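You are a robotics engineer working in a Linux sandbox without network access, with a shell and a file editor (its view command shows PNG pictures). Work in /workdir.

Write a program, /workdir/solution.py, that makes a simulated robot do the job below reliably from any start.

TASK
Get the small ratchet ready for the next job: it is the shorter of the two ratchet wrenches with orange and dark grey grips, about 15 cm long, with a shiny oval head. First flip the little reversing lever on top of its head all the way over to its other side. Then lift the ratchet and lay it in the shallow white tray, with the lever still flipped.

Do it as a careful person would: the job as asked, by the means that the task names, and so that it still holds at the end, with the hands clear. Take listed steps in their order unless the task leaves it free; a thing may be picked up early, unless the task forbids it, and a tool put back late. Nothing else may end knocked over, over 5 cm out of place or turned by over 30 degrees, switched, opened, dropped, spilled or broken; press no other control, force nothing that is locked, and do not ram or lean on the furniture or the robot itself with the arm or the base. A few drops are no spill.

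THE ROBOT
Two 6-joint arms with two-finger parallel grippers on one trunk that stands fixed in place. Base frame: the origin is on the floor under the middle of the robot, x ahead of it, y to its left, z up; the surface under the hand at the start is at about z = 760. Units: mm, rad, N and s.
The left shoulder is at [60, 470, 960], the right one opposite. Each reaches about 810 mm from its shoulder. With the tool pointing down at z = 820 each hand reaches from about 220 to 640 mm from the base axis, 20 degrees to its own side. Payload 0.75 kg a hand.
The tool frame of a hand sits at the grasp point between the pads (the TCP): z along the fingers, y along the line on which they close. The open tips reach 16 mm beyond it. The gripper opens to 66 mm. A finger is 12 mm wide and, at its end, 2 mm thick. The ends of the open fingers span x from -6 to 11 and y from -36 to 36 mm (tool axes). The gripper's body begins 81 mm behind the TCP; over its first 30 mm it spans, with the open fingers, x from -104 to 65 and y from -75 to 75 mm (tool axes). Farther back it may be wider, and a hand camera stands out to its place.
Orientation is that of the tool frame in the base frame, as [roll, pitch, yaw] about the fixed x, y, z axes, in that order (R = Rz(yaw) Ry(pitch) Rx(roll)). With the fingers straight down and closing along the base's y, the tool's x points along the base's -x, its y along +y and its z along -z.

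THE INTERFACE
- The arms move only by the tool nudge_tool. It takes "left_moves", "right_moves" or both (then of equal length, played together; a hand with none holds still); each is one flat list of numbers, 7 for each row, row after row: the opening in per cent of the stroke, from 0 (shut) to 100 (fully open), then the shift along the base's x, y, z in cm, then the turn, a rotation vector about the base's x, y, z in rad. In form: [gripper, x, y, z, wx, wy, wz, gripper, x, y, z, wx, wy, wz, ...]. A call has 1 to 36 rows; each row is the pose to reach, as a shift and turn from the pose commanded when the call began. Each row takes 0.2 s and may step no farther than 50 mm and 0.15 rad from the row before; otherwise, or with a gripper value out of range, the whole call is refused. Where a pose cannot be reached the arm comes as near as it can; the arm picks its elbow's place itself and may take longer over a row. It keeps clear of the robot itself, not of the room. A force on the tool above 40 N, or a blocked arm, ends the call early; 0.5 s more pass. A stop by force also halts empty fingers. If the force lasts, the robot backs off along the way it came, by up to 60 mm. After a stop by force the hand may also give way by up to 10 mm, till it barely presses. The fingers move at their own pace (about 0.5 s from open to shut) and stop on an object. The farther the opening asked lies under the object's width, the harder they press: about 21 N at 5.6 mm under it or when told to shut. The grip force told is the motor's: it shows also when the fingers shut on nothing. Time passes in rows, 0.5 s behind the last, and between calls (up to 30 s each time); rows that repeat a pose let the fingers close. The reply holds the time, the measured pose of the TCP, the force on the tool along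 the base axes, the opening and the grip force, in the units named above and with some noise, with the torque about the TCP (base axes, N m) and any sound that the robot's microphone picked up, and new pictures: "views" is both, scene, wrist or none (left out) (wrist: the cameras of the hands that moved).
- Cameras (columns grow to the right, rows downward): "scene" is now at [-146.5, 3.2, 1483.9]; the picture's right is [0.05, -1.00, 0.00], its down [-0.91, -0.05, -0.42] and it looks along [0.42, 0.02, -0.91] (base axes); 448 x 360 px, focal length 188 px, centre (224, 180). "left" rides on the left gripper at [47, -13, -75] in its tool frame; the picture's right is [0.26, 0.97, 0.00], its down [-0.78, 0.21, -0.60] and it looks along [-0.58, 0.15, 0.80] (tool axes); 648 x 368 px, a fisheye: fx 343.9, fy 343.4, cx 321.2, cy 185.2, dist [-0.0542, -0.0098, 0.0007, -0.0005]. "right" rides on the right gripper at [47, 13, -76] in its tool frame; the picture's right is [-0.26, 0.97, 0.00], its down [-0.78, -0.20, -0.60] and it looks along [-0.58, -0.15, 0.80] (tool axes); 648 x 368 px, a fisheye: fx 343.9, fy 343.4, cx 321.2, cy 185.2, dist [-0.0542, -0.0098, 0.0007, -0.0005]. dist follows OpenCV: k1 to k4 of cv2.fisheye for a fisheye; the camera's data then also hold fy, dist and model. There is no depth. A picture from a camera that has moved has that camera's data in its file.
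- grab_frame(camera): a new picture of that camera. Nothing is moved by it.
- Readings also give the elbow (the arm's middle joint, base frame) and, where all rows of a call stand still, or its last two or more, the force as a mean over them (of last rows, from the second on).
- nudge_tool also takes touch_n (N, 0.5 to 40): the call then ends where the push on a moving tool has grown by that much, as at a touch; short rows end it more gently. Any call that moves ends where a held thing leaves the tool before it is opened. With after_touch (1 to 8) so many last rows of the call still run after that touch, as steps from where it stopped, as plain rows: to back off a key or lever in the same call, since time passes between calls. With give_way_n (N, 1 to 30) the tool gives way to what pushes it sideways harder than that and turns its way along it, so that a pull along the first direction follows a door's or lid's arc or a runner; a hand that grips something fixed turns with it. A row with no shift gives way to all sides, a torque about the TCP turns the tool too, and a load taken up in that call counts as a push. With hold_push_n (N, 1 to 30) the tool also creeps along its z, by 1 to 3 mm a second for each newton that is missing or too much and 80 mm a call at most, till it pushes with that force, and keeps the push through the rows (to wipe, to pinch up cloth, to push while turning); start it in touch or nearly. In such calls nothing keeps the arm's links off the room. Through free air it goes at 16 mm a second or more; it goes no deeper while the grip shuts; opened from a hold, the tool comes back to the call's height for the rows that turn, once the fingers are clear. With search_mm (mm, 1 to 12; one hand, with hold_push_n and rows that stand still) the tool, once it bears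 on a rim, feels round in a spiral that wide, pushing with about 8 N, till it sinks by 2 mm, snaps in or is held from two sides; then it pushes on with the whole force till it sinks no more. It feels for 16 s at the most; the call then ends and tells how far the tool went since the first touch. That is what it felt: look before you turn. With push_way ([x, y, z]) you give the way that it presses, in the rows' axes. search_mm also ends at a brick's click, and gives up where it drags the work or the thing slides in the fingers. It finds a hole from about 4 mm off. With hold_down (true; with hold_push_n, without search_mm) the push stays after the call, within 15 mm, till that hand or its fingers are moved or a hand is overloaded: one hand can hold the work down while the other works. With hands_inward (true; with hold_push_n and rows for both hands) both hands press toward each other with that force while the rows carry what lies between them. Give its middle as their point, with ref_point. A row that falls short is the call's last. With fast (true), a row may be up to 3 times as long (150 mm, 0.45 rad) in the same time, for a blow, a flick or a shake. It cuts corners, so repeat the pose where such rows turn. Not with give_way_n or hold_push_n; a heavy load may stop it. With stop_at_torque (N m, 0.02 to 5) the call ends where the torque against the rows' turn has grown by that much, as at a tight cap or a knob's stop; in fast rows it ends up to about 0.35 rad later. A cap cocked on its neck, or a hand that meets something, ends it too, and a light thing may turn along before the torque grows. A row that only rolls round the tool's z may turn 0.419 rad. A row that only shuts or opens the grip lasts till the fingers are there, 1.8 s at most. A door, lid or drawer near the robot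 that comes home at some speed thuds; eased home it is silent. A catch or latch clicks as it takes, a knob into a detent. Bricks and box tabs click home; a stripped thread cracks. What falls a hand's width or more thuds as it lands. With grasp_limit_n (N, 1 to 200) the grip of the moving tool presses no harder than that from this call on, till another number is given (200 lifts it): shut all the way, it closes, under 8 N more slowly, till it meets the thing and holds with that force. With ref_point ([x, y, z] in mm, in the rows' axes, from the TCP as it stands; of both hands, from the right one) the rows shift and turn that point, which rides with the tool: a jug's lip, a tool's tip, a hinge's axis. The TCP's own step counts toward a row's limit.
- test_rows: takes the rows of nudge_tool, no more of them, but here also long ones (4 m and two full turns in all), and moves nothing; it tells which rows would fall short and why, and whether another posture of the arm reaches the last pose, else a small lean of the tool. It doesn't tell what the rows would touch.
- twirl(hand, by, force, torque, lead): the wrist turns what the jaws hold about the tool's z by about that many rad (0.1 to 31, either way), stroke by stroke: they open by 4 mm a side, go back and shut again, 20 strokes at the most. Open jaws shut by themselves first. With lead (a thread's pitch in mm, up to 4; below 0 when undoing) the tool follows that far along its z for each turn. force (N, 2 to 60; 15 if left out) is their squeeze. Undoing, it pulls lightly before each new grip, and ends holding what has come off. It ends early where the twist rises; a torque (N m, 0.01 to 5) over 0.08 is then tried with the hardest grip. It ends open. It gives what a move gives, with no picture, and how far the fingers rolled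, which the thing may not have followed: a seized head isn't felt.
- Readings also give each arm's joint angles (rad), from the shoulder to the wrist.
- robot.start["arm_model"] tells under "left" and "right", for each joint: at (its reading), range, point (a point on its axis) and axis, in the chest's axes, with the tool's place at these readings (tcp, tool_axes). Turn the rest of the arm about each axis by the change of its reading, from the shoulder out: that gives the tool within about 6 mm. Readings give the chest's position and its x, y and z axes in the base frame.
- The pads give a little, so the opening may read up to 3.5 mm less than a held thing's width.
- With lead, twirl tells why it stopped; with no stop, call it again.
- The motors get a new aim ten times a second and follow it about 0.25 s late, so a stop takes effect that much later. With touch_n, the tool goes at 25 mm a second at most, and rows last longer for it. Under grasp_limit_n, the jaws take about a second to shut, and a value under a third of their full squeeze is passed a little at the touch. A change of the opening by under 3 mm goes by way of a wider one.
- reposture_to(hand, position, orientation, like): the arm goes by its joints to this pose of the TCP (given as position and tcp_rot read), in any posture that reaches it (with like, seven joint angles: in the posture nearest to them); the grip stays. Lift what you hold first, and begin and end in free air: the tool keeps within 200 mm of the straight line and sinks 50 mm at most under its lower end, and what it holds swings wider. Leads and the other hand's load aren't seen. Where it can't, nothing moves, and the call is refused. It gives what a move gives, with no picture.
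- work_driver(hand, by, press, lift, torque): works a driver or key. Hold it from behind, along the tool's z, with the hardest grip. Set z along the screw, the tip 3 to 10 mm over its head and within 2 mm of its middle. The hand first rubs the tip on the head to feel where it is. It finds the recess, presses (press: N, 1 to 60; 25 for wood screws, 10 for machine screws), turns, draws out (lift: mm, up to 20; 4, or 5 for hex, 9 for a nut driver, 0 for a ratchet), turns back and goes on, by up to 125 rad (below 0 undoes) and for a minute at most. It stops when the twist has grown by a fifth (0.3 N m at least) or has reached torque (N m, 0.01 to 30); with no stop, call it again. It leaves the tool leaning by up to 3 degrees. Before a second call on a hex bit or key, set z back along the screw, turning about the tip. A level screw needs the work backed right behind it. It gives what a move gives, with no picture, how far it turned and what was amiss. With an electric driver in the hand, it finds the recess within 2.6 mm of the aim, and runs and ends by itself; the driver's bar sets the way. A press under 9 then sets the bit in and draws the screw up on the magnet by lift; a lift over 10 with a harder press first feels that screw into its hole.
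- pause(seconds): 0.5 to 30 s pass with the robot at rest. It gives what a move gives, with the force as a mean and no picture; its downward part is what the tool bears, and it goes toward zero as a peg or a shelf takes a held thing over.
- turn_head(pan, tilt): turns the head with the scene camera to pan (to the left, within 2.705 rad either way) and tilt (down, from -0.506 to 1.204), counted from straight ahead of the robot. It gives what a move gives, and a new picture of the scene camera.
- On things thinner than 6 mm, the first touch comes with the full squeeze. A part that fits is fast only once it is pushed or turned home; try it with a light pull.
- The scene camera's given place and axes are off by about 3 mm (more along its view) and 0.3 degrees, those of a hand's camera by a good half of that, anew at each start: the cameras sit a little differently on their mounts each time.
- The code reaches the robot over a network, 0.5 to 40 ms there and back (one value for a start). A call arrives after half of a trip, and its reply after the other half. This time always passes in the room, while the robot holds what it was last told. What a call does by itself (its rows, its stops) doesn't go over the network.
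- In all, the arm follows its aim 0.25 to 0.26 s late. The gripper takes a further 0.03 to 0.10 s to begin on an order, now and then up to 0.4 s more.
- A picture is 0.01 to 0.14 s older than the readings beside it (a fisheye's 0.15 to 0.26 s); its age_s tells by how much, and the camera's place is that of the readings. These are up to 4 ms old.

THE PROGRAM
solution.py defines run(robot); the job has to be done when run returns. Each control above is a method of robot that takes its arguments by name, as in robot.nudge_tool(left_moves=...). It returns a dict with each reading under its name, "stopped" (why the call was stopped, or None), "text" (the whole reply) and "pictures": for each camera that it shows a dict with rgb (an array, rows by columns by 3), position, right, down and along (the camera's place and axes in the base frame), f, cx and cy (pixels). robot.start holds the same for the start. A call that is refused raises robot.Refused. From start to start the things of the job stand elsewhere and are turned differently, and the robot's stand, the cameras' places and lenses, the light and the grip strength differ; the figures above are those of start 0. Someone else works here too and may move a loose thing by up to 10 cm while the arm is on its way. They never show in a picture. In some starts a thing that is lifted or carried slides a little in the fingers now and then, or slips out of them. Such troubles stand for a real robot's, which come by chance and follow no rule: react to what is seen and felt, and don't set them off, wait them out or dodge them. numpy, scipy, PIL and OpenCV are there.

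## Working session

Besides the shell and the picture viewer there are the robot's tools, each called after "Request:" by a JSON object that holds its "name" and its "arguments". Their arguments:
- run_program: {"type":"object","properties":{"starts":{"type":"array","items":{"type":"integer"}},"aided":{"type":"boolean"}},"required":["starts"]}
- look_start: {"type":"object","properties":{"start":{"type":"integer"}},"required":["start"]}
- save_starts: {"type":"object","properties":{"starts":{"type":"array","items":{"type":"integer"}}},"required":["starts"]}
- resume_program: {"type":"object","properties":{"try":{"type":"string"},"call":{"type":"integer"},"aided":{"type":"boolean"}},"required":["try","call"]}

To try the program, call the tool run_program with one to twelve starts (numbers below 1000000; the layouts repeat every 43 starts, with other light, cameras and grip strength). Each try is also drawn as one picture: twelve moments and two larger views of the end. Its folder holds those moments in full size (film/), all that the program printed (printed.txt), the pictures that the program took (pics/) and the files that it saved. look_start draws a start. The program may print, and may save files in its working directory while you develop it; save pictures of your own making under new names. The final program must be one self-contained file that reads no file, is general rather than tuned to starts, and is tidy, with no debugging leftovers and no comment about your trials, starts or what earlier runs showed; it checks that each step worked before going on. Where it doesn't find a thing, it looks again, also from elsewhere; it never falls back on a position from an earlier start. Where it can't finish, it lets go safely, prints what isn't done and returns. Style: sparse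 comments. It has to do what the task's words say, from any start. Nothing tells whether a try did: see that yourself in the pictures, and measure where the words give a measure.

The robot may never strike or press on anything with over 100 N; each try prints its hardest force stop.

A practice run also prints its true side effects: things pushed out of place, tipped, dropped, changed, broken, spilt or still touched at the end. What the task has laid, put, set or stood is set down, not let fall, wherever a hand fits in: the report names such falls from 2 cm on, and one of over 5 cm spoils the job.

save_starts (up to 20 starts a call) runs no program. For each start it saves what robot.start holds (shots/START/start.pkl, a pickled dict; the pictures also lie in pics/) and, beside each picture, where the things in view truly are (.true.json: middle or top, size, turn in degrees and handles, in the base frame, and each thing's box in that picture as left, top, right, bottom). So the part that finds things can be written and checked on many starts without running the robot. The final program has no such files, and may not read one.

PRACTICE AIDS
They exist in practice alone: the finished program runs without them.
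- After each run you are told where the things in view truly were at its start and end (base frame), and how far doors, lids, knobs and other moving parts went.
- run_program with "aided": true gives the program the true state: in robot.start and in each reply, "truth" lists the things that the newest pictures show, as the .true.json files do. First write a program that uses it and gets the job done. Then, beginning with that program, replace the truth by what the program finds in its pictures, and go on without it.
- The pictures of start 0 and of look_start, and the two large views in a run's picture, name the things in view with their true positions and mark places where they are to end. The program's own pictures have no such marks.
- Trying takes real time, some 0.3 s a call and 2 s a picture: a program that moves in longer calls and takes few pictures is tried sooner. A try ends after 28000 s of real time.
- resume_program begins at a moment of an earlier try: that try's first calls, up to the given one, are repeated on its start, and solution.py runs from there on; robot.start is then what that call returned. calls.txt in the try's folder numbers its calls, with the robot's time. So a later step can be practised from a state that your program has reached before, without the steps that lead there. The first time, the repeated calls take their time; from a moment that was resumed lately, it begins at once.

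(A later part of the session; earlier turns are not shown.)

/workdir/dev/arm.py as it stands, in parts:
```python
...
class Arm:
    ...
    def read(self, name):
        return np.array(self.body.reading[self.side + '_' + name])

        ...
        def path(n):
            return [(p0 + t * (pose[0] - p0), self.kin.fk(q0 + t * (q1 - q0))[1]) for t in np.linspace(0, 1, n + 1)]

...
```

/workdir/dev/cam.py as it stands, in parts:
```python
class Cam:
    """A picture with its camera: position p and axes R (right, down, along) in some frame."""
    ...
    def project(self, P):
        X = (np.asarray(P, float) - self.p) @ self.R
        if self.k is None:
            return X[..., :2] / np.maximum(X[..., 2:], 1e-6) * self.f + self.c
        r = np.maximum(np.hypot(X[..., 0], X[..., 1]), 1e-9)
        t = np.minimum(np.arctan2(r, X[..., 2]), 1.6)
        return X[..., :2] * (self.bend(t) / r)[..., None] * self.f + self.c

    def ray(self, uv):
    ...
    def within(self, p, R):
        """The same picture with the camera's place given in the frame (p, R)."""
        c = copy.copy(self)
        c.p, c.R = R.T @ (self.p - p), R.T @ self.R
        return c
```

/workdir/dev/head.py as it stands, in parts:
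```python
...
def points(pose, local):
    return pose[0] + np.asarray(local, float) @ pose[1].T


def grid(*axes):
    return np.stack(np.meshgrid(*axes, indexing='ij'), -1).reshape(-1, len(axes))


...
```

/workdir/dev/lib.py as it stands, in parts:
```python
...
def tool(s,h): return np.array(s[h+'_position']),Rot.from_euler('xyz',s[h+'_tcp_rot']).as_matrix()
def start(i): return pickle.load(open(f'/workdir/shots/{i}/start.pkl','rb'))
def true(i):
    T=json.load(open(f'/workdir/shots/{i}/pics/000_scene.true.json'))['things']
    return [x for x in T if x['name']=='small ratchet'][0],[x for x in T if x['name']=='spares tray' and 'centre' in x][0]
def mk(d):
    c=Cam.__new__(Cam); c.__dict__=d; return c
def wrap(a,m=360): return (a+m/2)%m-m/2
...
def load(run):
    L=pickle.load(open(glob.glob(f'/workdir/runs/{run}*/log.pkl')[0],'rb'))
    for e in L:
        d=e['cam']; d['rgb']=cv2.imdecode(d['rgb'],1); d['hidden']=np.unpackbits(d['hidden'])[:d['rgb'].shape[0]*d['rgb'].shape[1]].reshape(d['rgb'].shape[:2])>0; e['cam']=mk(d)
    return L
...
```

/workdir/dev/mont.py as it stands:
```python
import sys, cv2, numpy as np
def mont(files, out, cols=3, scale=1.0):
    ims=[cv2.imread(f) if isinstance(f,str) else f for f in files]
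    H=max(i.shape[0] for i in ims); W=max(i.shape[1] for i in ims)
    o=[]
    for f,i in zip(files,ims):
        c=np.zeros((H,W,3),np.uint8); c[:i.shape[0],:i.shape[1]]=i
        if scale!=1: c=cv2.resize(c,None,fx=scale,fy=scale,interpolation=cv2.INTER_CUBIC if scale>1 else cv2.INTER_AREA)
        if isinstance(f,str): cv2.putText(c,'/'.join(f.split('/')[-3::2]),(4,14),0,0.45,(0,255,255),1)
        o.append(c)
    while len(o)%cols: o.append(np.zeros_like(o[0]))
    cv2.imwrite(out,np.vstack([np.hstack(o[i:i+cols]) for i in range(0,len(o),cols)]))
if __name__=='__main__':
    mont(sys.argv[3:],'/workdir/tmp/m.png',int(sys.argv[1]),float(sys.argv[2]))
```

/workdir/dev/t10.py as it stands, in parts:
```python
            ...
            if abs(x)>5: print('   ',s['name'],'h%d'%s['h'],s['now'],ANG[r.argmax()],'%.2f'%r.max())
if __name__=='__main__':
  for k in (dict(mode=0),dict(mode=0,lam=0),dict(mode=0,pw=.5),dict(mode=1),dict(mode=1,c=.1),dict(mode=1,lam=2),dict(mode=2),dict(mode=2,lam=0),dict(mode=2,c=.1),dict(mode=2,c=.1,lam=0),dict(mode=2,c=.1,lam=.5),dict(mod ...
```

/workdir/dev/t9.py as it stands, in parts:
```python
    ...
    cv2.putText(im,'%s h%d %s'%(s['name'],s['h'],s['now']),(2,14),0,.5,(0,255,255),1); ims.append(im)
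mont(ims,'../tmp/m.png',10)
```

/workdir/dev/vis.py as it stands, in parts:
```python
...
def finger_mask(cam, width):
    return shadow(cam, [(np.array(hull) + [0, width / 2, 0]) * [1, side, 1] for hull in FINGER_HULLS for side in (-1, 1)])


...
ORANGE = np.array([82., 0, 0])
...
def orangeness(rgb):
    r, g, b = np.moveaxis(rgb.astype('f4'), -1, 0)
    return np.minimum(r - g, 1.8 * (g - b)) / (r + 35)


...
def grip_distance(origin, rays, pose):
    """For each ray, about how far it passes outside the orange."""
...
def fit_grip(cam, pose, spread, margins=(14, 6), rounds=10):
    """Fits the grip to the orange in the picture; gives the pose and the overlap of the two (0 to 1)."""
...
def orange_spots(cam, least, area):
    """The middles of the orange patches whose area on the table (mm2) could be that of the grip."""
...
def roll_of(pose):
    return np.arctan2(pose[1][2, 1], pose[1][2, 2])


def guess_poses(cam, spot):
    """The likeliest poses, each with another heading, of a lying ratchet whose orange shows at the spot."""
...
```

```bash
cd /workdir/runs; cut -c1-190 021_start4/printed.txt | grep -v '^\[[0-9]*\] plate' ; echo; cut -c1-190 021_start3/printed.txt | grep -v '^\[[0-9]*\] plate'; cat ../dev/t8.py
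```

```text
[6] calibrate left [ 0.6  1.5 -1.1] [ 2.3 -1.1  7.5] [ 0.3 -0.4  1.5] [0. 0. 0.]
[10] calibrate right [-0.5  1.5 -0.9] [-0.   0.   0.2] [-0.1  0.   0. ] [0. 0. 0.]
[11] tray match 1.79
[11] survey [ 434.7 -201.2  782. ] 244.0 [516.   49.3 777. ] [566.8 242.1 777. ] [691.7 160.1 777. ] [516.9  50.  777. ] [570.4 242.5 777. ] [697.1 157.6 777. ]
[13]   spot [505.1  59.6 777. ] overlap 0.95 height -6 pitch -0.01
[13]   spot [505.1  59.6 777. ] overlap 0.69 height -5 pitch -0.08
[16]   spot [514.2  57.5 777. ] overlap 0.94 height -1 pitch 0.00
[16]   spot [514.2  57.5 777. ] overlap 0.76 height -15 pitch 0.04
[16] mid left shank in tool [-56.6  -1.5  63.6] X [56.2 -0.7 10.9] roll -30 at [477.6  70.3 770.2] true [490.0, 62.0, 771.0] lever -25.0
[19] near 0.94 left shank in tool [-20.3  -2.8  36.2] X [57.2  0.4  3.8] roll -31 at [477.   74.2 767.1] true [490.0, 62.0, 771.0] lever -25.0
[22] touch True left 5.0 [ 10.8 -11.3  -2.3]
[22] miss [ 2.9 -0.3  0. ]
[23] width 10.7
[26] held 0.91 left shank in tool [ 5.  -0.3  8.4] X [57.3  1.6 -0.2] roll -32 at [477.3  75.4 826.1] true [488.0, 63.0, 829.0] lever -25.0
[26] relay cost 0 room 62
[30] touch True left 32.3 [-7.1  9.7 -3.4]
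[31] touch True left 31.2 [-7.3 10.7 -2. ]
[32] touch True left 20.4 [-3.1  3.4 -3.5]
Trouble: something is in the way of the left hand
[38] tray match 1.78
[38] survey [ 436.8 -199.6  782. ] 244.0 [570.1 243.5 777. ] [503.4 411.1 777. ] [695.6 160.1 777. ] [573.7 244.6 777. ] [503.  412.1 777. ] [702.5 159.2 777. ]
[38] relay cost 3 room 62
[42] touch True left 27.6 [-10.1  16.8  -4.3]
[43] touch True left 27.8 [-9.3 13.7 -0.9]
[44] touch True left 17.1 [-0.3 -0.5 -2. ]
Trouble: something is in the way of the left hand
[49] tray match 1.80
[49] survey [ 432.  -202.8  782. ] 241.0 [563.8 239.5 777. ] [505.6 410.8 777. ] [692.1 157.4 777. ] [566.3 239.4 777. ] [504.6 411.1 777. ] [638.2 252.2 777. ] [693.9 153.8 777. ]
[49] relay cost 4 room 62
[53] touch True left 23.0 [ 4.8 -8.4 -2.5]
[54] touch True left 22.5 [-6.9 10.2 -1.3]
[55] touch True left 19.3 [  5.  -10.4  -3.1]
Trouble: something is in the way of the left hand
[60] tray match 1.79
[60] survey [ 434.9 -201.1  782. ] 244.0 [508.2 409.5 777. ] [570.6 242.  777. ] [507.1 410.  777. ] [697.4 157.7 777. ]
[60] relay cost 4 room 61
[64] touch True left -2.5 [  9.5 -14.1   1.8]
[64] down left shank in tool [ 5.  -0.3  8.4] X [57.3  1.6 -0.2] roll -32 at [357.2   0.6 768.5] true [395.0, 330.0, 916.0] lever -25.0
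[71]   spot [323.6 -25.7 777. ] overlap 0.92 height 1 pitch -0.03
[71]   spot [323.6 -25.7 777. ] overlap 0.69 height -15 pitch -0.03
[73]   spot [329.8 -33.9 777. ] overlap 0.93 height 1 pitch -0.03
[73]   spot [329.8 -33.9 777. ] overlap 0.68 height -21 pitch 0.06
[73] mid right shank in tool [-59.5  -8.   71.5] X [57.3  0.7  1.2] roll -32 at [346.3   0.1 772.9] true [347.0, -17.0, 771.0] lever None
[76] near 0.95 right shank in tool [-19.6  -4.   34.8] X [57.3  0.7  1.3] roll -33 at [350.1  -2.4 771.8] true [347.0, -17.0, 771.0] lever None
[78] touch True left 2.6 [12.1 18.6  2.9]
[78] miss [0.5 0.6 0. ]
[79] width 10.8
[82] held 0.93 right shank in tool [ 1.1 -0.5  8.3] X [57.3  0.8  1.1] roll -34 at [351.5  -3.4 826.4] true [347.0, -16.0, 826.0] lever None
[82] stage ease 0.47
[87] held 0.93 right shank in tool [ 1.2 -1.2 10.2] X [57.3  1.6  0. ] roll -102 at [362.4  -0.2 907.3] true [336.0, 2.0, 904.0] lever None
[119]    > heard: click
[130] pushed ['click'] False out -1.2 over -0.5 angle 22
[135] held 0.95 right shank in tool [-0.2 -0.6  9.6] X [57.2 -0.9 -3.5] roll -18 at [ 366.8 -155.8  878.9] true [356.0, -151.0, 882.0] lever 25.0
[135] tray match 1.48
[135] tray [ 421.6 -191.3  782.6] yaw 156.9 tilt [0.1 0. ] true None
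[137] held 0.97 right shank in tool [ 0.2 -0.2  9.6] X [57.  -1.1 -5.4] roll -21 at [ 365.  -148.6  848.4] true [354.0, -143.0, 850.0] lever 25.0
[137] tray match 1.45
[137] tray [ 422.2 -193.5  781.4] yaw 155.5 tilt [-0.  0.] true None
[140] touch True left 4.0 [ 0.1  2.5 -3.4]
[140] down right shank in tool [ 0.2 -0.2  9.6] X [57.  -1.1 -5.4] roll -43 at [ 442.5 -184.3  777.4] true [354.0, -143.0, 850.0] lever 25.0
[145]   spot [ 394.6 -163.8  777. ] overlap 0.93 height -0 pitch -0.02
[145]   spot [ 394.6 -163.8  777. ] overlap 0.61 height -17 pitch 0.05
[145] tray match 1.58
[145] in tray [-60.8 -29.1  -5.5  83.  -22.9 -10. ] roll -48
end t 200.7 calls 149 pictures 32

[6] calibrate left [-1.6  0.8  0.6] [0. 0. 0.] [-0.   0.1 -0.4] [0. 0. 0.]
[10] calibrate right [-1.6  2.4 -2.8] [ 0.1 -0.   0.2] [-0.  -0.1  0.4] [0. 0. 0.]
[11] tray match 1.79
[11] survey [447.9 -60.  782. ] 211.0 [271.3 154.7 777. ] [522.2 402.6 777. ] [645.9 318.2 777. ] [270.3 156.4 777. ] [278.6 180.5 777. ] [525.8 401.7 777. ] [588.9 411.2 777. ] [647.9 315.6
[13]   spot [264.2 135.8 777. ] overlap 0.92 height 5 pitch 0.03
[13]   spot [264.2 135.8 777. ] overlap 0.63 height -5 pitch 0.01
[15]   spot [258.2 142.6 777. ] overlap 0.90 height -2 pitch 0.00
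[15]   spot [258.2 142.6 777. ] overlap 0.80 height -20 pitch 0.03
[15] mid left shank in tool [-63.3   2.6  70.1] X [57.3  0.5 -1.1] roll -29 at [292.3 165.4 769.3] true [286.0, 164.0, 771.0] lever None
[18] near 0.92 left shank in tool [-22.2   0.5  34. ] X [57.3  0.2  0.3] roll -29 at [295.1 165.4 770. ] true [286.0, 164.0, 771.0] lever None
[21] touch True left 3.1 [-4.3  5.1  0.5]
[21] miss [ 1.8 -1.9  0. ]
[22] width 10.5
[25] held 0.95 left shank in tool [ 0.4 -0.2  8.9] X [57.3  1.5  1.2] roll -29 at [295.6 166.9 826.7] true [286.0, 166.0, 828.0] lever None
[25] relay cost 5 room 58
[29] touch True left -0.9 [-4.3  7.6 -0.5]
[29] down left shank in tool [ 0.4 -0.2  8.9] X [57.3  1.5  1.2] roll -29 at [268.7  35.3 770.1] true [286.0, 166.0, 828.0] lever None
[36]   spot [283.9  -5.9 777. ] overlap 0.89 height -3 pitch -0.05
[36]   spot [283.9  -5.9 777. ] overlap 0.66 height -21 pitch 0.00
[38]   spot [280.   -3.3 777. ] overlap 0.90 height -4 pitch -0.04
[38]   spot [280.   -3.3 777. ] overlap 0.74 height -27 pitch 0.02
[38] mid right shank in tool [-72.1   0.5  69.5] X [57.2  0.8  2.4] roll -28 at [280.5  38.2 768.1] true [273.0, 27.0, 771.0] lever None
[41] near 0.95 right shank in tool [-19.5   3.8  32.2] X [57.3  0.3  2.3] roll -29 at [277.2  38.1 770.7] true [273.0, 27.0, 771.0] lever None
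[43] touch True left 1.3 [ -4.9 -12.2  -0.2]
[43] miss [-1.7 -1.   0. ]
[44] width 10.6
[47] held 0.97 right shank in tool [-2.4 -0.3  6.8] X [57.3 -0.2  1.4] roll -29 at [276.8  40.5 826.3] true [274.0, 28.0, 828.0] lever None
[47] stage ease 0.57
[52] held 0.94 right shank in tool [-2.8 -0.5  9.4] X [57.3 -0.2 -0.2] roll -103 at [339.3   0.6 908.1] true [330.0, -4.0, 906.0] lever None
[75]    > heard: click
[80] pushed ['click'] False out -0.4 over -0.7 angle 22
[85] held 0.97 right shank in tool [-2.7 -0.2  8.9] X [57.3 -0.2 -1.1] roll -20 at [367.2 -44.7 867.2] true [351.0, -42.0, 871.0] lever 25.0
[85] tray match 1.45
[85] tray [443.5 -70.1 783.3] yaw 173.9 tilt [0. 0.] true None
[87] held 0.97 right shank in tool [-2.8 -0.2  9.3] X [57.3 -0.2 -2. ] roll -21 at [372.2 -47.6 840.4] true [356.0, -44.0, 844.0] lever 25.0
[87] tray match 1.44
[87] tray [443.1 -68.1 783.5] yaw 173.7 tilt [0.1 0. ] true None
[89] touch True left -3.7 [ 4.8  3.8 -1.9]
[89] down right shank in tool [-2.8 -0.2  9.3] X [57.3 -0.2 -2. ] roll -46 at [461.2 -52.2 771.9] true [356.0, -44.0, 844.0] lever 25.0
[94]   spot [425.6 -69.2 777. ] overlap 0.92 height 1 pitch -0.10
[94]   spot [425.6 -69.2 777. ] overlap 0.63 height -18 pitch 0.03
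[94] tray match 1.78
[94] in tray [-75.9 -11.7   1.1  67.4 -10.9 -12.6] roll -40
end t 130.5 calls 98 pictures 25
exec(open('lib.py').read())
import os
S=[]
for i in range(46):
    s=start(i); r,t=true(i)
    for h in ('left','right'):
        c=Cam(s['pictures'][h]); tp=tool(s,h); c.hidden=finger_mask(c.within(*tp),66)
        S.append((f's{i}{h[0]}',c,r))
for run in sorted(os.listdir('/workdir/runs')):
    if not os.path.exists(f'/workdir/runs/{run}/log.pkl') or run<'016': continue
    for e in load(run):
        r=[x for x in e['truth'] if x['name']=='small ratchet']
        if e['kind']=='look' and e['held'] is None and r and r[0]['centre'][2]<780 and e['opening']>60: S.append((f"{run}/{e['n']}",e['cam'],r[0]))
t0=time.time(); n=0
for name,c,r in S:
    a=np.radians(r['yaw']); d=np.array([np.cos(a),np.sin(a),0]); o=np.array(r['centre'])+23*d
    uv=np.round(c.project(np.array(r['centre'])+np.outer([0,25,50,68],d))).astype(int)
    if (uv<5).any() or (uv>[640,360]).any() or c.hidden[uv[:,1],uv[:,0]].any(): continue
    f=find_ratchet(c,o,130); n+=1
    if not f: print(name,'NONE dist %.0f'%np.linalg.norm(c.p-o)); continue
    ye=wrap(np.degrees(np.arctan2(f[1][1,0],f[1][0,0]))-r['yaw']); ov=fit_grip(c,f,[1,1,1,.01,.01,.01],(6,),1)[1]
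    print(name,'dist %.0f yawerr %.0f roll %.0f tilt %s ov %.2f'%(np.linalg.norm(c.p-o),ye,np.degrees(roll_of(f)),r['tilt'],ov),'<<<<' if abs(ye)>10 or abs(abs(np.degrees(roll_of(f)))-r['tilt'])>15 else '')
print((time.time()-t0)/n)
```

```bash
cd /workdir/dev; grep -v '^\[[0-9]*\] plate' ../runs/020_start35/printed.txt | cut -c1-200 | tail -42; ls /workdir/tmp | head -50; ls /workdir
```

```text
[188] held 0.94 left shank in tool [-2.7  0.   6.4] X [57.3 -0.2  1.9] roll -96 at [308.8  94.1 829. ] true [321.0, 93.0, 825.0] lever 24.9
[188] stage ease 0.57
[192] held 0.92 left shank in tool [-0.6  0.2 10.8] X [57.3 -0.1 -2.1] roll -107 at [340.3  -3.1 907.9] true [350.0, 1.0, 899.0] lever 24.9
[202] === height -0.3 side -1
[225] pushed False out -0.3 over 0.1 evidence 1.40
[225] === height -1.0 side 1
[245] pushed False out 1.7 over 1.1 evidence 0.27
[245] === height -1.7 side -1
[263] pushed False out 0.7 over -1.4 evidence 1.54
[263] === height -2.4 side 1
[283] pushed False out 1.3 over -0.3 evidence 0.32
[283] === height -3.1 side -1
[298]    STOP stopped in row 2 (right hand): the held thing left the tool; the commanded pose is now the measured one
[303] pushed False out 2.4 over -1.0 evidence -0.07
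[303] === height 0.4 side -1
[322] pushed False out 0.7 over -1.2 evidence 1.07
Traceback (most recent call last):
  File "solution.py", line 1177, in run
    try: real_run(SPY)
         ~~~~~~~~^^^^^
  File "solution.py", line 1121, in run
    Job(robot).do()
    ~~~~~~~~~~~~~^^
  File "solution.py", line 1110, in do
    done = any(self.attempt(self.withdraw) and self.attempt(self.work, n) for n in range(9))
  File "solution.py", line 1110, in <genexpr>
    done = any(self.attempt(self.withdraw) and self.attempt(self.work, n) for n in range(9))
                                               ~~~~~~~~~~~~^^^^^^^^^^^^^^
  File "solution.py", line 1103, in attempt
    step(*arguments)
    ~~~~^^^^^^^^^^^^
  File "solution.py", line 1095, in work
    self.flip(holder, stage)
    ~~~~~~~~~^^^^^^^^^^^^^^^
  File "solution.py", line 1037, in flip
    flip.finish(self.first_side)
    ~~~~~~~~~~~^^^^^^^^^^^^^^^^^
  File "solution.py", line 1190, in finish
    raise Exception('end')
Exception: end

end t 360.0 calls 322 pictures 85
D.pkl
V.pkl
lever.pkl
m.png
m1.png
m2.png
dev
pics
runs
shots
solution.py
start0
tmp
```

```bash
cd /workdir/dev; grep -n -E 'spot|mid|near|Trouble' ../runs/020_start35/printed.txt | cut -c1-200 | tail -22; cat > v4.py <<'E'
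exec(open('lib.py').read())
def overlay(e,pose,scale=3,half=70):
    c=e['cam']; uv=c.project(points(pose,[95,0,0])); px=np.linalg.norm(points(pose,ORANGE)-c.p)/c.f[0]; h=half/px
    s=np.linspace(-h,h,420); U=np.stack(np.meshgrid(uv[0]+s,uv[1]+s),-1).astype('f4')
    im=cv2.remap(c.rgb[:,:,::-1],U,None,cv2.INTER_CUBIC)
    d=grip_distance(c.p,c.ray(U.reshape(-1,2)),pose).reshape(420,420)
    cs,_=cv2.findContours((d<0).astype('u1'),cv2.RETR_LIST,cv2.CHAIN_APPROX_NONE)
    cv2.drawContours(im,cs,-1,(255,255,0),1); cv2.putText(im,'%d %s'%(e['n'],e.get('tag','')),(4,410),0,.6,(0,255,255),2)
    return im
if __name__=='__main__':
    L=load(sys.argv[1]); ns=[int(a) for a in sys.argv[2:]]
    print([(e['n'],e.get('tag')) for e in L if 'pose' in e and not e['tag'].startswith('plate')])
    mont([overlay(e,e['pose'],half=55) for e in L if 'pose' in e and e['n'] in ns],'../tmp/m.png',4)
E
python3 v4.py 020_start35 15 17
```

```text
7:[15]   spot [305.3 101.6 777. ] overlap 0.75 height -16 pitch 0.03
8:[15]   spot [305.3 101.6 777. ] overlap 0.68 height -11 pitch -0.07
9:[15] mid left shank in tool [ 2.5  6.5 86.5] X [-57.1  -4.8  -1.3] roll 6 at [276.9 111.6 754.1] true [333.0, 104.0, 771.0] lever None
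10:[18]   spot [309.4 103.4 777. ] overlap 0.92 height -2 pitch 0.01
11:[18]   spot [309.4 103.4 777. ] overlap 0.91 height 3 pitch -0.09
12:[18] mid left shank in tool [ 4.3 -5.8 49.3] X [-57.2   2.9   0.8] roll -24 at [341.7  98.8 768.7] true [333.0, 104.0, 771.0] lever None
13:[21]   spot [305.2 102.5 777. ] overlap 0.80 height -17 pitch 0.02
14:[21]   spot [305.2 102.5 777. ] overlap 0.66 height -10 pitch -0.04
15:[21] mid left shank in tool [-1.7 -6.1 69.3] X [-57.2  -1.8  -3.3] roll 6 at [277.9 110.6 753.4] true [333.0, 104.0, 771.0] lever None
16:[24]   spot [309.3 102.8 777. ] overlap 0.91 height -1 pitch 0.01
17:[24]   spot [309.3 102.8 777. ] overlap 0.91 height 2 pitch -0.04
18:[24] mid left shank in tool [ 4.3 -2.  60.3] X [-57.2   1.5   1.9] roll -24 at [342.2  98.1 769.7] true [333.0, 104.0, 771.0] lever None
19:[27] near 0.94 left shank in tool [ 16.  -12.1  33.7] X [-47.7  31.7  -0.1] roll -25 at [342.3  99.1 769.7] true [333.0, 104.0, 771.0] lever None
91:Trouble: the lever is not in sight
105:Trouble: the lever is not in sight
114:Trouble: the ratchet is not where it was put
117:[174]   spot [332.   91.4 777. ] overlap 0.78 height 7 pitch -0.10
118:[174]   spot [332.   91.4 777. ] overlap 0.42 height -0 pitch -0.16
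119:[176]   spot [339.5  96.  777. ] overlap 0.78 height 5 pitch -0.07
120:[176]   spot [339.5  96.  777. ] overlap 0.41 height -3 pitch -0.06
121:[176] mid left shank in tool [-52.2  -7.5  68.3] X [57.3 -0.7  2. ] roll -100 at [310.1  97.1 778.1] true [321.0, 98.0, 771.0] lever 24.8
122:[179] near 0.85 left shank in tool [-22.4  -2.2  36.1] X [57.2 -1.9  3.3] roll -101 at [308.8  99.  775.5] true [321.0, 98.0, 771.0] lever 24.8
[(15, 'mid'), (18, 'mid'), (21, 'mid'), (24, 'mid'), (27, 'near 0.94'), (34, 'held 0.00'), (39, 'held 0.00'), (150, 'held 0.00'), (176, 'mid'), (179, 'near 0.85'), (188, 'held 0.94'), (192, 'held 0.92')]
```

```bash
cd /workdir/dev; python3 v4.py 020_start35 18 24 27 176 179 188 192
```

```text
[(15, 'mid'), (18, 'mid'), (21, 'mid'), (24, 'mid'), (27, 'near 0.94'), (34, 'held 0.00'), (39, 'held 0.00'), (150, 'held 0.00'), (176, 'mid'), (179, 'near 0.85'), (188, 'held 0.94'), (192, 'held 0.92')]
```

View /workdir/tmp/m.png

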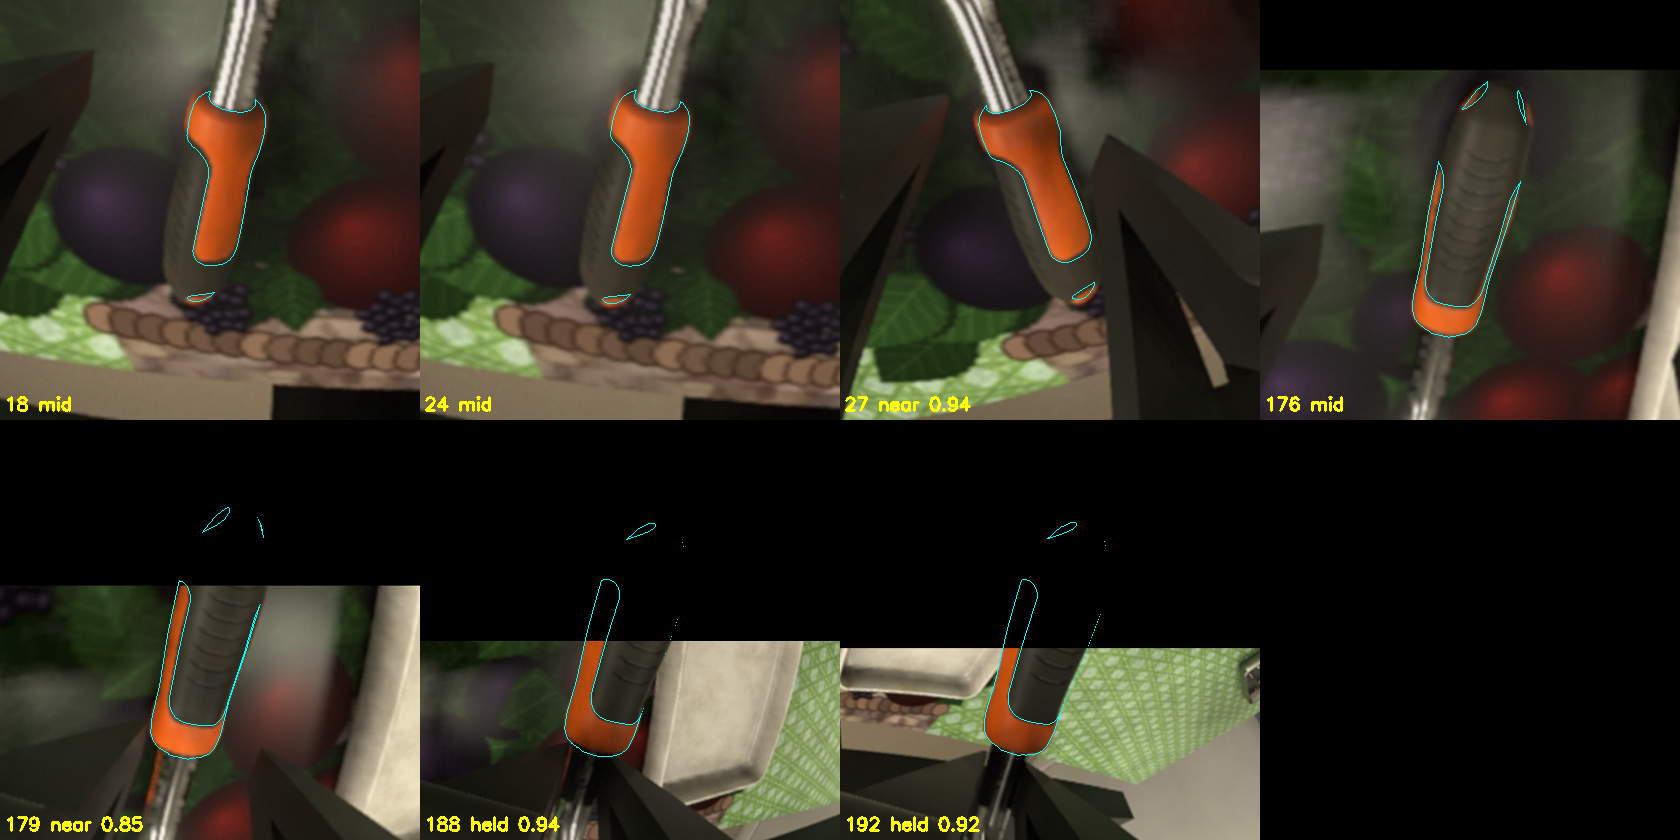

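```bash
cd /workdir/dev; cat > t13.py <<'E'
exec(open('lib.py').read())
import os
from multiprocessing import Pool
S=[]
for i in range(46):
    s=start(i); r,t=true(i)
    for h in ('left','right'):
        c=Cam(s['pictures'][h]); tp=tool(s,h); c.hidden=finger_mask(c.within(*tp),66)
        S.append((f's{i}{h[0]}',c,r))
for run in sorted(os.listdir('/workdir/runs')):
    if not os.path.exists(f'/workdir/runs/{run}/log.pkl') or run<'016': continue
    last=None
    for e in load(run):
        r=[x for x in e['truth'] if x['name']=='small ratchet']
        if r: last=r[0]
        if e['kind']=='look' and e['held'] is None and last and last['centre'][2]<780 and e['opening']>60: S.append((f"{run}/{e['n']}",e['cam'],last))
def one(k):
    name,cam,r=S[k]; out=[]
    a=np.radians(r['yaw']); d=np.array([np.cos(a),np.sin(a),0]); o=np.array(r['centre'])+23*d
    for spot in orange_spots(cam,.27,(110,1600)):
        if np.linalg.norm(spot-cam.p)>420: continue
        tries=[fit_grip(cam,pose,[12,12,12,1,.1,.2],(14,),5) for pose in guess_poses(cam,spot)]
        for pose,_ in sorted(tries,key=lambda t:-t[1])[:2]:
            pose,ov=fit_grip(cam,pose,[12,12,12,1,.05,.1])
            ye=wrap(np.degrees(np.arctan2(pose[1][1,0],pose[1][0,0]))-r['yaw'])
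            kind='other' if np.linalg.norm((spot-o)[:2])>70 else 'true' if abs(ye)<12 else 'wrong'
            out.append((k,name,kind,ov,pose))
    return out
with Pool(2) as p: O=sum(p.map(one,range(len(S))),[])
pickle.dump(([(n,c.__dict__) for n,c,_ in S],O),open('../tmp/C.pkl','wb')); print(len(S),len(O))
E
time OMP_NUM_THREADS=1 python3 t13.py
```

```text
152 360
real	0m59.744s
user	1m51.469s
sys	0m0.440s
```

```bash
cd /workdir/dev; cat > t14.py <<'E'
exec(open('lib.py').read())
S,O=pickle.load(open('../tmp/C.pkl','rb'))
def metrics(cam,pose):
    orange=orangeness(cam.rgb); size=cam.rgb.shape[1::-1]
    box=cam.project(points(pose,grid([50,80,105,135],[-17,17],[-11,11])))
    lo,hi=(np.clip(v,0,size).astype(int) for v in (box.min(0)-8,box.max(0)+8))
    if (hi-lo).min()<4: return 0,0,0
    uv=grid(np.arange(lo[0],hi[0]),np.arange(lo[1],hi[1])); uv=uv[~cam.hidden[uv[:,1],uv[:,0]]]
    if len(uv)<30: return 0,0,0
    d=grip_distance(cam.p,cam.ray(uv),pose); near=d<6
    if near.sum()<30: return 0,0,0
    d=d[near]; seen=orange[uv[near,1],uv[near,0]]; seen=seen/max(np.percentile(seen,95),.33)>.475
    pixel=np.linalg.norm(points(pose,ORANGE)-cam.p)/cam.f[0]
    sure=np.abs(d)>0.3+0.5*pixel; drawn=d<0
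    io=(drawn&seen).sum()/max(((drawn&seen)|((drawn^seen)&sure)).sum(),40)
    # share of the grip in view
    P=points(pose,np.linspace([61,0,0],[130,0,0],24)); u=np.round(cam.project(P)).astype(int)
    ok=((u>=0)&(u<size)).all(1); ok[ok]=~cam.hidden[u[ok,1],u[ok,0]]
    return io,ok.mean(),pixel
R=[]
for k,name,kind,ov,pose in O:
    cam=mk(S[k][1]); io,vis,px=metrics(cam,pose)
    h=points(pose,ORANGE)[2]-771
    R.append((kind,name,ov,io,vis,px,h,pose[1][2,0],np.degrees(roll_of(pose))))
for kind in ('true','wrong','other'):
    X=sorted([r for r in R if r[0]==kind],key=lambda r:r[3] if kind=='true' else -r[3])
    print(kind,len(X))
    for r in X[:22]: print('  %-22s ov %.2f new %.3f vis %.2f px %.2f h %.0f pitch %.2f roll %.0f'%r[1:])
E
python3 t14.py
```

```text
true 89
  s25r                   ov 0.30 new 0.300 vis 0.00 px 1.17 h 0 pitch 0.01 roll 129
  s31l                   ov 0.68 new 0.752 vis 1.00 px 1.20 h 6 pitch 0.08 roll -19
  s15r                   ov 0.72 new 0.846 vis 1.00 px 1.13 h -1 pitch -0.04 roll 152
  s41l                   ov 0.83 new 0.910 vis 0.25 px 0.96 h 16 pitch -0.04 roll 155
  s21l                   ov 0.83 new 0.919 vis 1.00 px 1.09 h 10 pitch -0.03 roll 167
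  020_start35/174        ov 0.80 new 0.920 vis 1.00 px 0.87 h 9 pitch -0.13 roll 88
  020_start35/176        ov 0.77 new 0.921 vis 1.00 px 0.46 h 5 pitch -0.06 roll 78
  s20r                   ov 0.85 new 0.922 vis 1.00 px 1.16 h 2 pitch -0.01 roll 166
  016_start1/5           ov 0.90 new 0.941 vis 1.00 px 0.84 h 4 pitch 0.01 roll 161
  017_start1/5           ov 0.90 new 0.941 vis 1.00 px 0.84 h 4 pitch 0.01 roll 161
  018_start1/5           ov 0.90 new 0.941 vis 1.00 px 0.84 h 4 pitch 0.01 roll 161
  s26r                   ov 0.87 new 0.944 vis 0.54 px 1.14 h 11 pitch 0.00 roll -4
  021_start22/16         ov 0.88 new 0.946 vis 1.00 px 0.86 h 3 pitch -0.01 roll 154
  s44l                   ov 0.89 new 0.949 vis 0.75 px 1.10 h 1 pitch 0.02 roll 158
  s1r                    ov 0.87 new 0.951 vis 0.83 px 1.16 h 7 pitch 0.05 roll 149
  021_start22/18         ov 0.91 new 0.953 vis 1.00 px 0.46 h -0 pitch -0.04 roll 151
  016_start1/27          ov 0.90 new 0.955 vis 1.00 px 0.85 h -2 pitch -0.06 roll 163
  017_start1/27          ov 0.90 new 0.955 vis 1.00 px 0.85 h -2 pitch -0.06 roll 163
  018_start1/27          ov 0.90 new 0.955 vis 1.00 px 0.85 h -2 pitch -0.06 roll 163
  021_start3/13          ov 0.90 new 0.955 vis 1.00 px 0.87 h 4 pitch -0.01 roll 165
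  021_start35/13         ov 0.90 new 0.955 vis 1.00 px 0.87 h 4 pitch -0.01 roll 165
  019_start0/87          ov 0.89 new 0.956 vis 1.00 px 0.74 h -8 pitch -0.01 roll 147
wrong 93
  s14l                   ov 0.88 new 0.961 vis 0.38 px 0.89 h -4 pitch -0.08 roll -18
  s15l                   ov 0.85 new 0.924 vis 0.38 px 0.84 h -4 pitch 0.08 roll 24
  s39l                   ov 0.84 new 0.923 vis 0.29 px 0.84 h -7 pitch 0.06 roll 30
  s32l                   ov 0.81 new 0.877 vis 0.79 px 0.90 h -8 pitch -0.03 roll 162
  s29r                   ov 0.76 new 0.870 vis 0.33 px 1.20 h -2 pitch 0.02 roll 33
  s36l                   ov 0.81 new 0.860 vis 0.79 px 1.01 h -4 pitch -0.25 roll -7
  s40r                   ov 0.77 new 0.856 vis 0.25 px 1.04 h 3 pitch 0.09 roll -161
  s11r                   ov 0.77 new 0.853 vis 0.33 px 1.16 h -8 pitch 0.02 roll 47
  s38r                   ov 0.74 new 0.852 vis 1.00 px 1.22 h 3 pitch -0.02 roll 37
  s37l                   ov 0.77 new 0.852 vis 0.92 px 1.03 h 11 pitch 0.09 roll 26
  s41r                   ov 0.79 new 0.847 vis 0.83 px 0.95 h 17 pitch -0.03 roll 32
  019_start2/5           ov 0.76 new 0.844 vis 1.00 px 0.93 h -17 pitch -0.01 roll 17
  s28l                   ov 0.74 new 0.839 vis 1.00 px 1.19 h -13 pitch -0.03 roll 21
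  s5l                    ov 0.75 new 0.837 vis 1.00 px 0.97 h 4 pitch -0.01 roll 22
  021_start22/167        ov 0.76 new 0.837 vis 1.00 px 0.78 h -18 pitch -0.06 roll 24
  s14r                   ov 0.75 new 0.835 vis 1.00 px 1.11 h -2 pitch 0.01 roll 29
  s40l                   ov 0.74 new 0.834 vis 1.00 px 0.98 h -4 pitch 0.01 roll 10
  020_start35/15         ov 0.77 new 0.832 vis 1.00 px 0.53 h -15 pitch 0.00 roll 12
  021_start3/15          ov 0.78 new 0.831 vis 1.00 px 0.53 h -15 pitch 0.00 roll 12
  021_start35/15         ov 0.78 new 0.831 vis 1.00 px 0.53 h -15 pitch 0.00 roll 12
  021_start22/39         ov 0.75 new 0.829 vis 1.00 px 0.88 h -8 pitch 0.02 roll 25
  020_start35/21         ov 0.77 new 0.829 vis 1.00 px 0.48 h -15 pitch 0.01 roll 8
other 178
  s14l                   ov 0.79 new 0.978 vis 0.00 px 1.09 h 1 pitch -0.02 roll 159
  s14l                   ov 0.73 new 0.953 vis 0.08 px 1.09 h -0 pitch 0.10 roll 105
  s2l                    ov 0.85 new 0.907 vis 0.08 px 1.15 h 1 pitch 0.10 roll -44
  021_start22/179        ov 0.85 new 0.903 vis 0.42 px 0.46 h 6 pitch -0.02 roll 147
  s45l                   ov 0.79 new 0.890 vis 0.25 px 1.12 h 4 pitch 0.06 roll 2
  021_start22/179        ov 0.80 new 0.889 vis 0.50 px 0.44 h 2 pitch -0.14 roll 33
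  021_start22/181        ov 0.83 new 0.881 vis 0.46 px 0.56 h 15 pitch -0.05 roll 45
  021_start22/181        ov 0.82 new 0.877 vis 0.46 px 0.56 h 14 pitch 0.15 roll 38
  s2l                    ov 0.79 new 0.852 vis 0.12 px 1.18 h 1 pitch 0.06 roll 75
  021_start22/177        ov 0.77 new 0.826 vis 0.71 px 0.80 h 1 pitch 0.31 roll -14
  s15l                   ov 0.68 new 0.820 vis 0.54 px 0.92 h -2 pitch 0.07 roll 114
  021_start22/179        ov 0.70 new 0.819 vis 0.38 px 1.02 h -2 pitch 0.15 roll -11
  s14l                   ov 0.73 new 0.816 vis 0.29 px 1.21 h 7 pitch -0.04 roll 94
  s20l                   ov 0.58 new 0.805 vis 1.00 px 1.21 h 3 pitch -0.10 roll 47
  021_start22/184        ov 0.72 new 0.784 vis 1.00 px 0.50 h -13 pitch -0.06 roll -7
  021_start22/184        ov 0.74 new 0.782 vis 0.62 px 0.56 h -0 pitch 0.12 roll 34
  s25l                   ov 0.65 new 0.774 vis 1.00 px 1.21 h -1 pitch 0.10 roll -4
  s16l                   ov 0.55 new 0.769 vis 1.00 px 1.17 h -1 pitch -0.04 roll 100
  021_start22/186        ov 0.71 new 0.767 vis 1.00 px 0.73 h -7 pitch -0.00 roll 158
  s35l                   ov 0.56 new 0.765 vis 1.00 px 1.08 h -1 pitch -0.07 roll 87
  s1l                    ov 0.57 new 0.765 vis 1.00 px 1.22 h 2 pitch -0.11 roll 55
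  s42l                   ov 0.58 new 0.763 vis 1.00 px 1.11 h -1 pitch -0.05 roll 93
```

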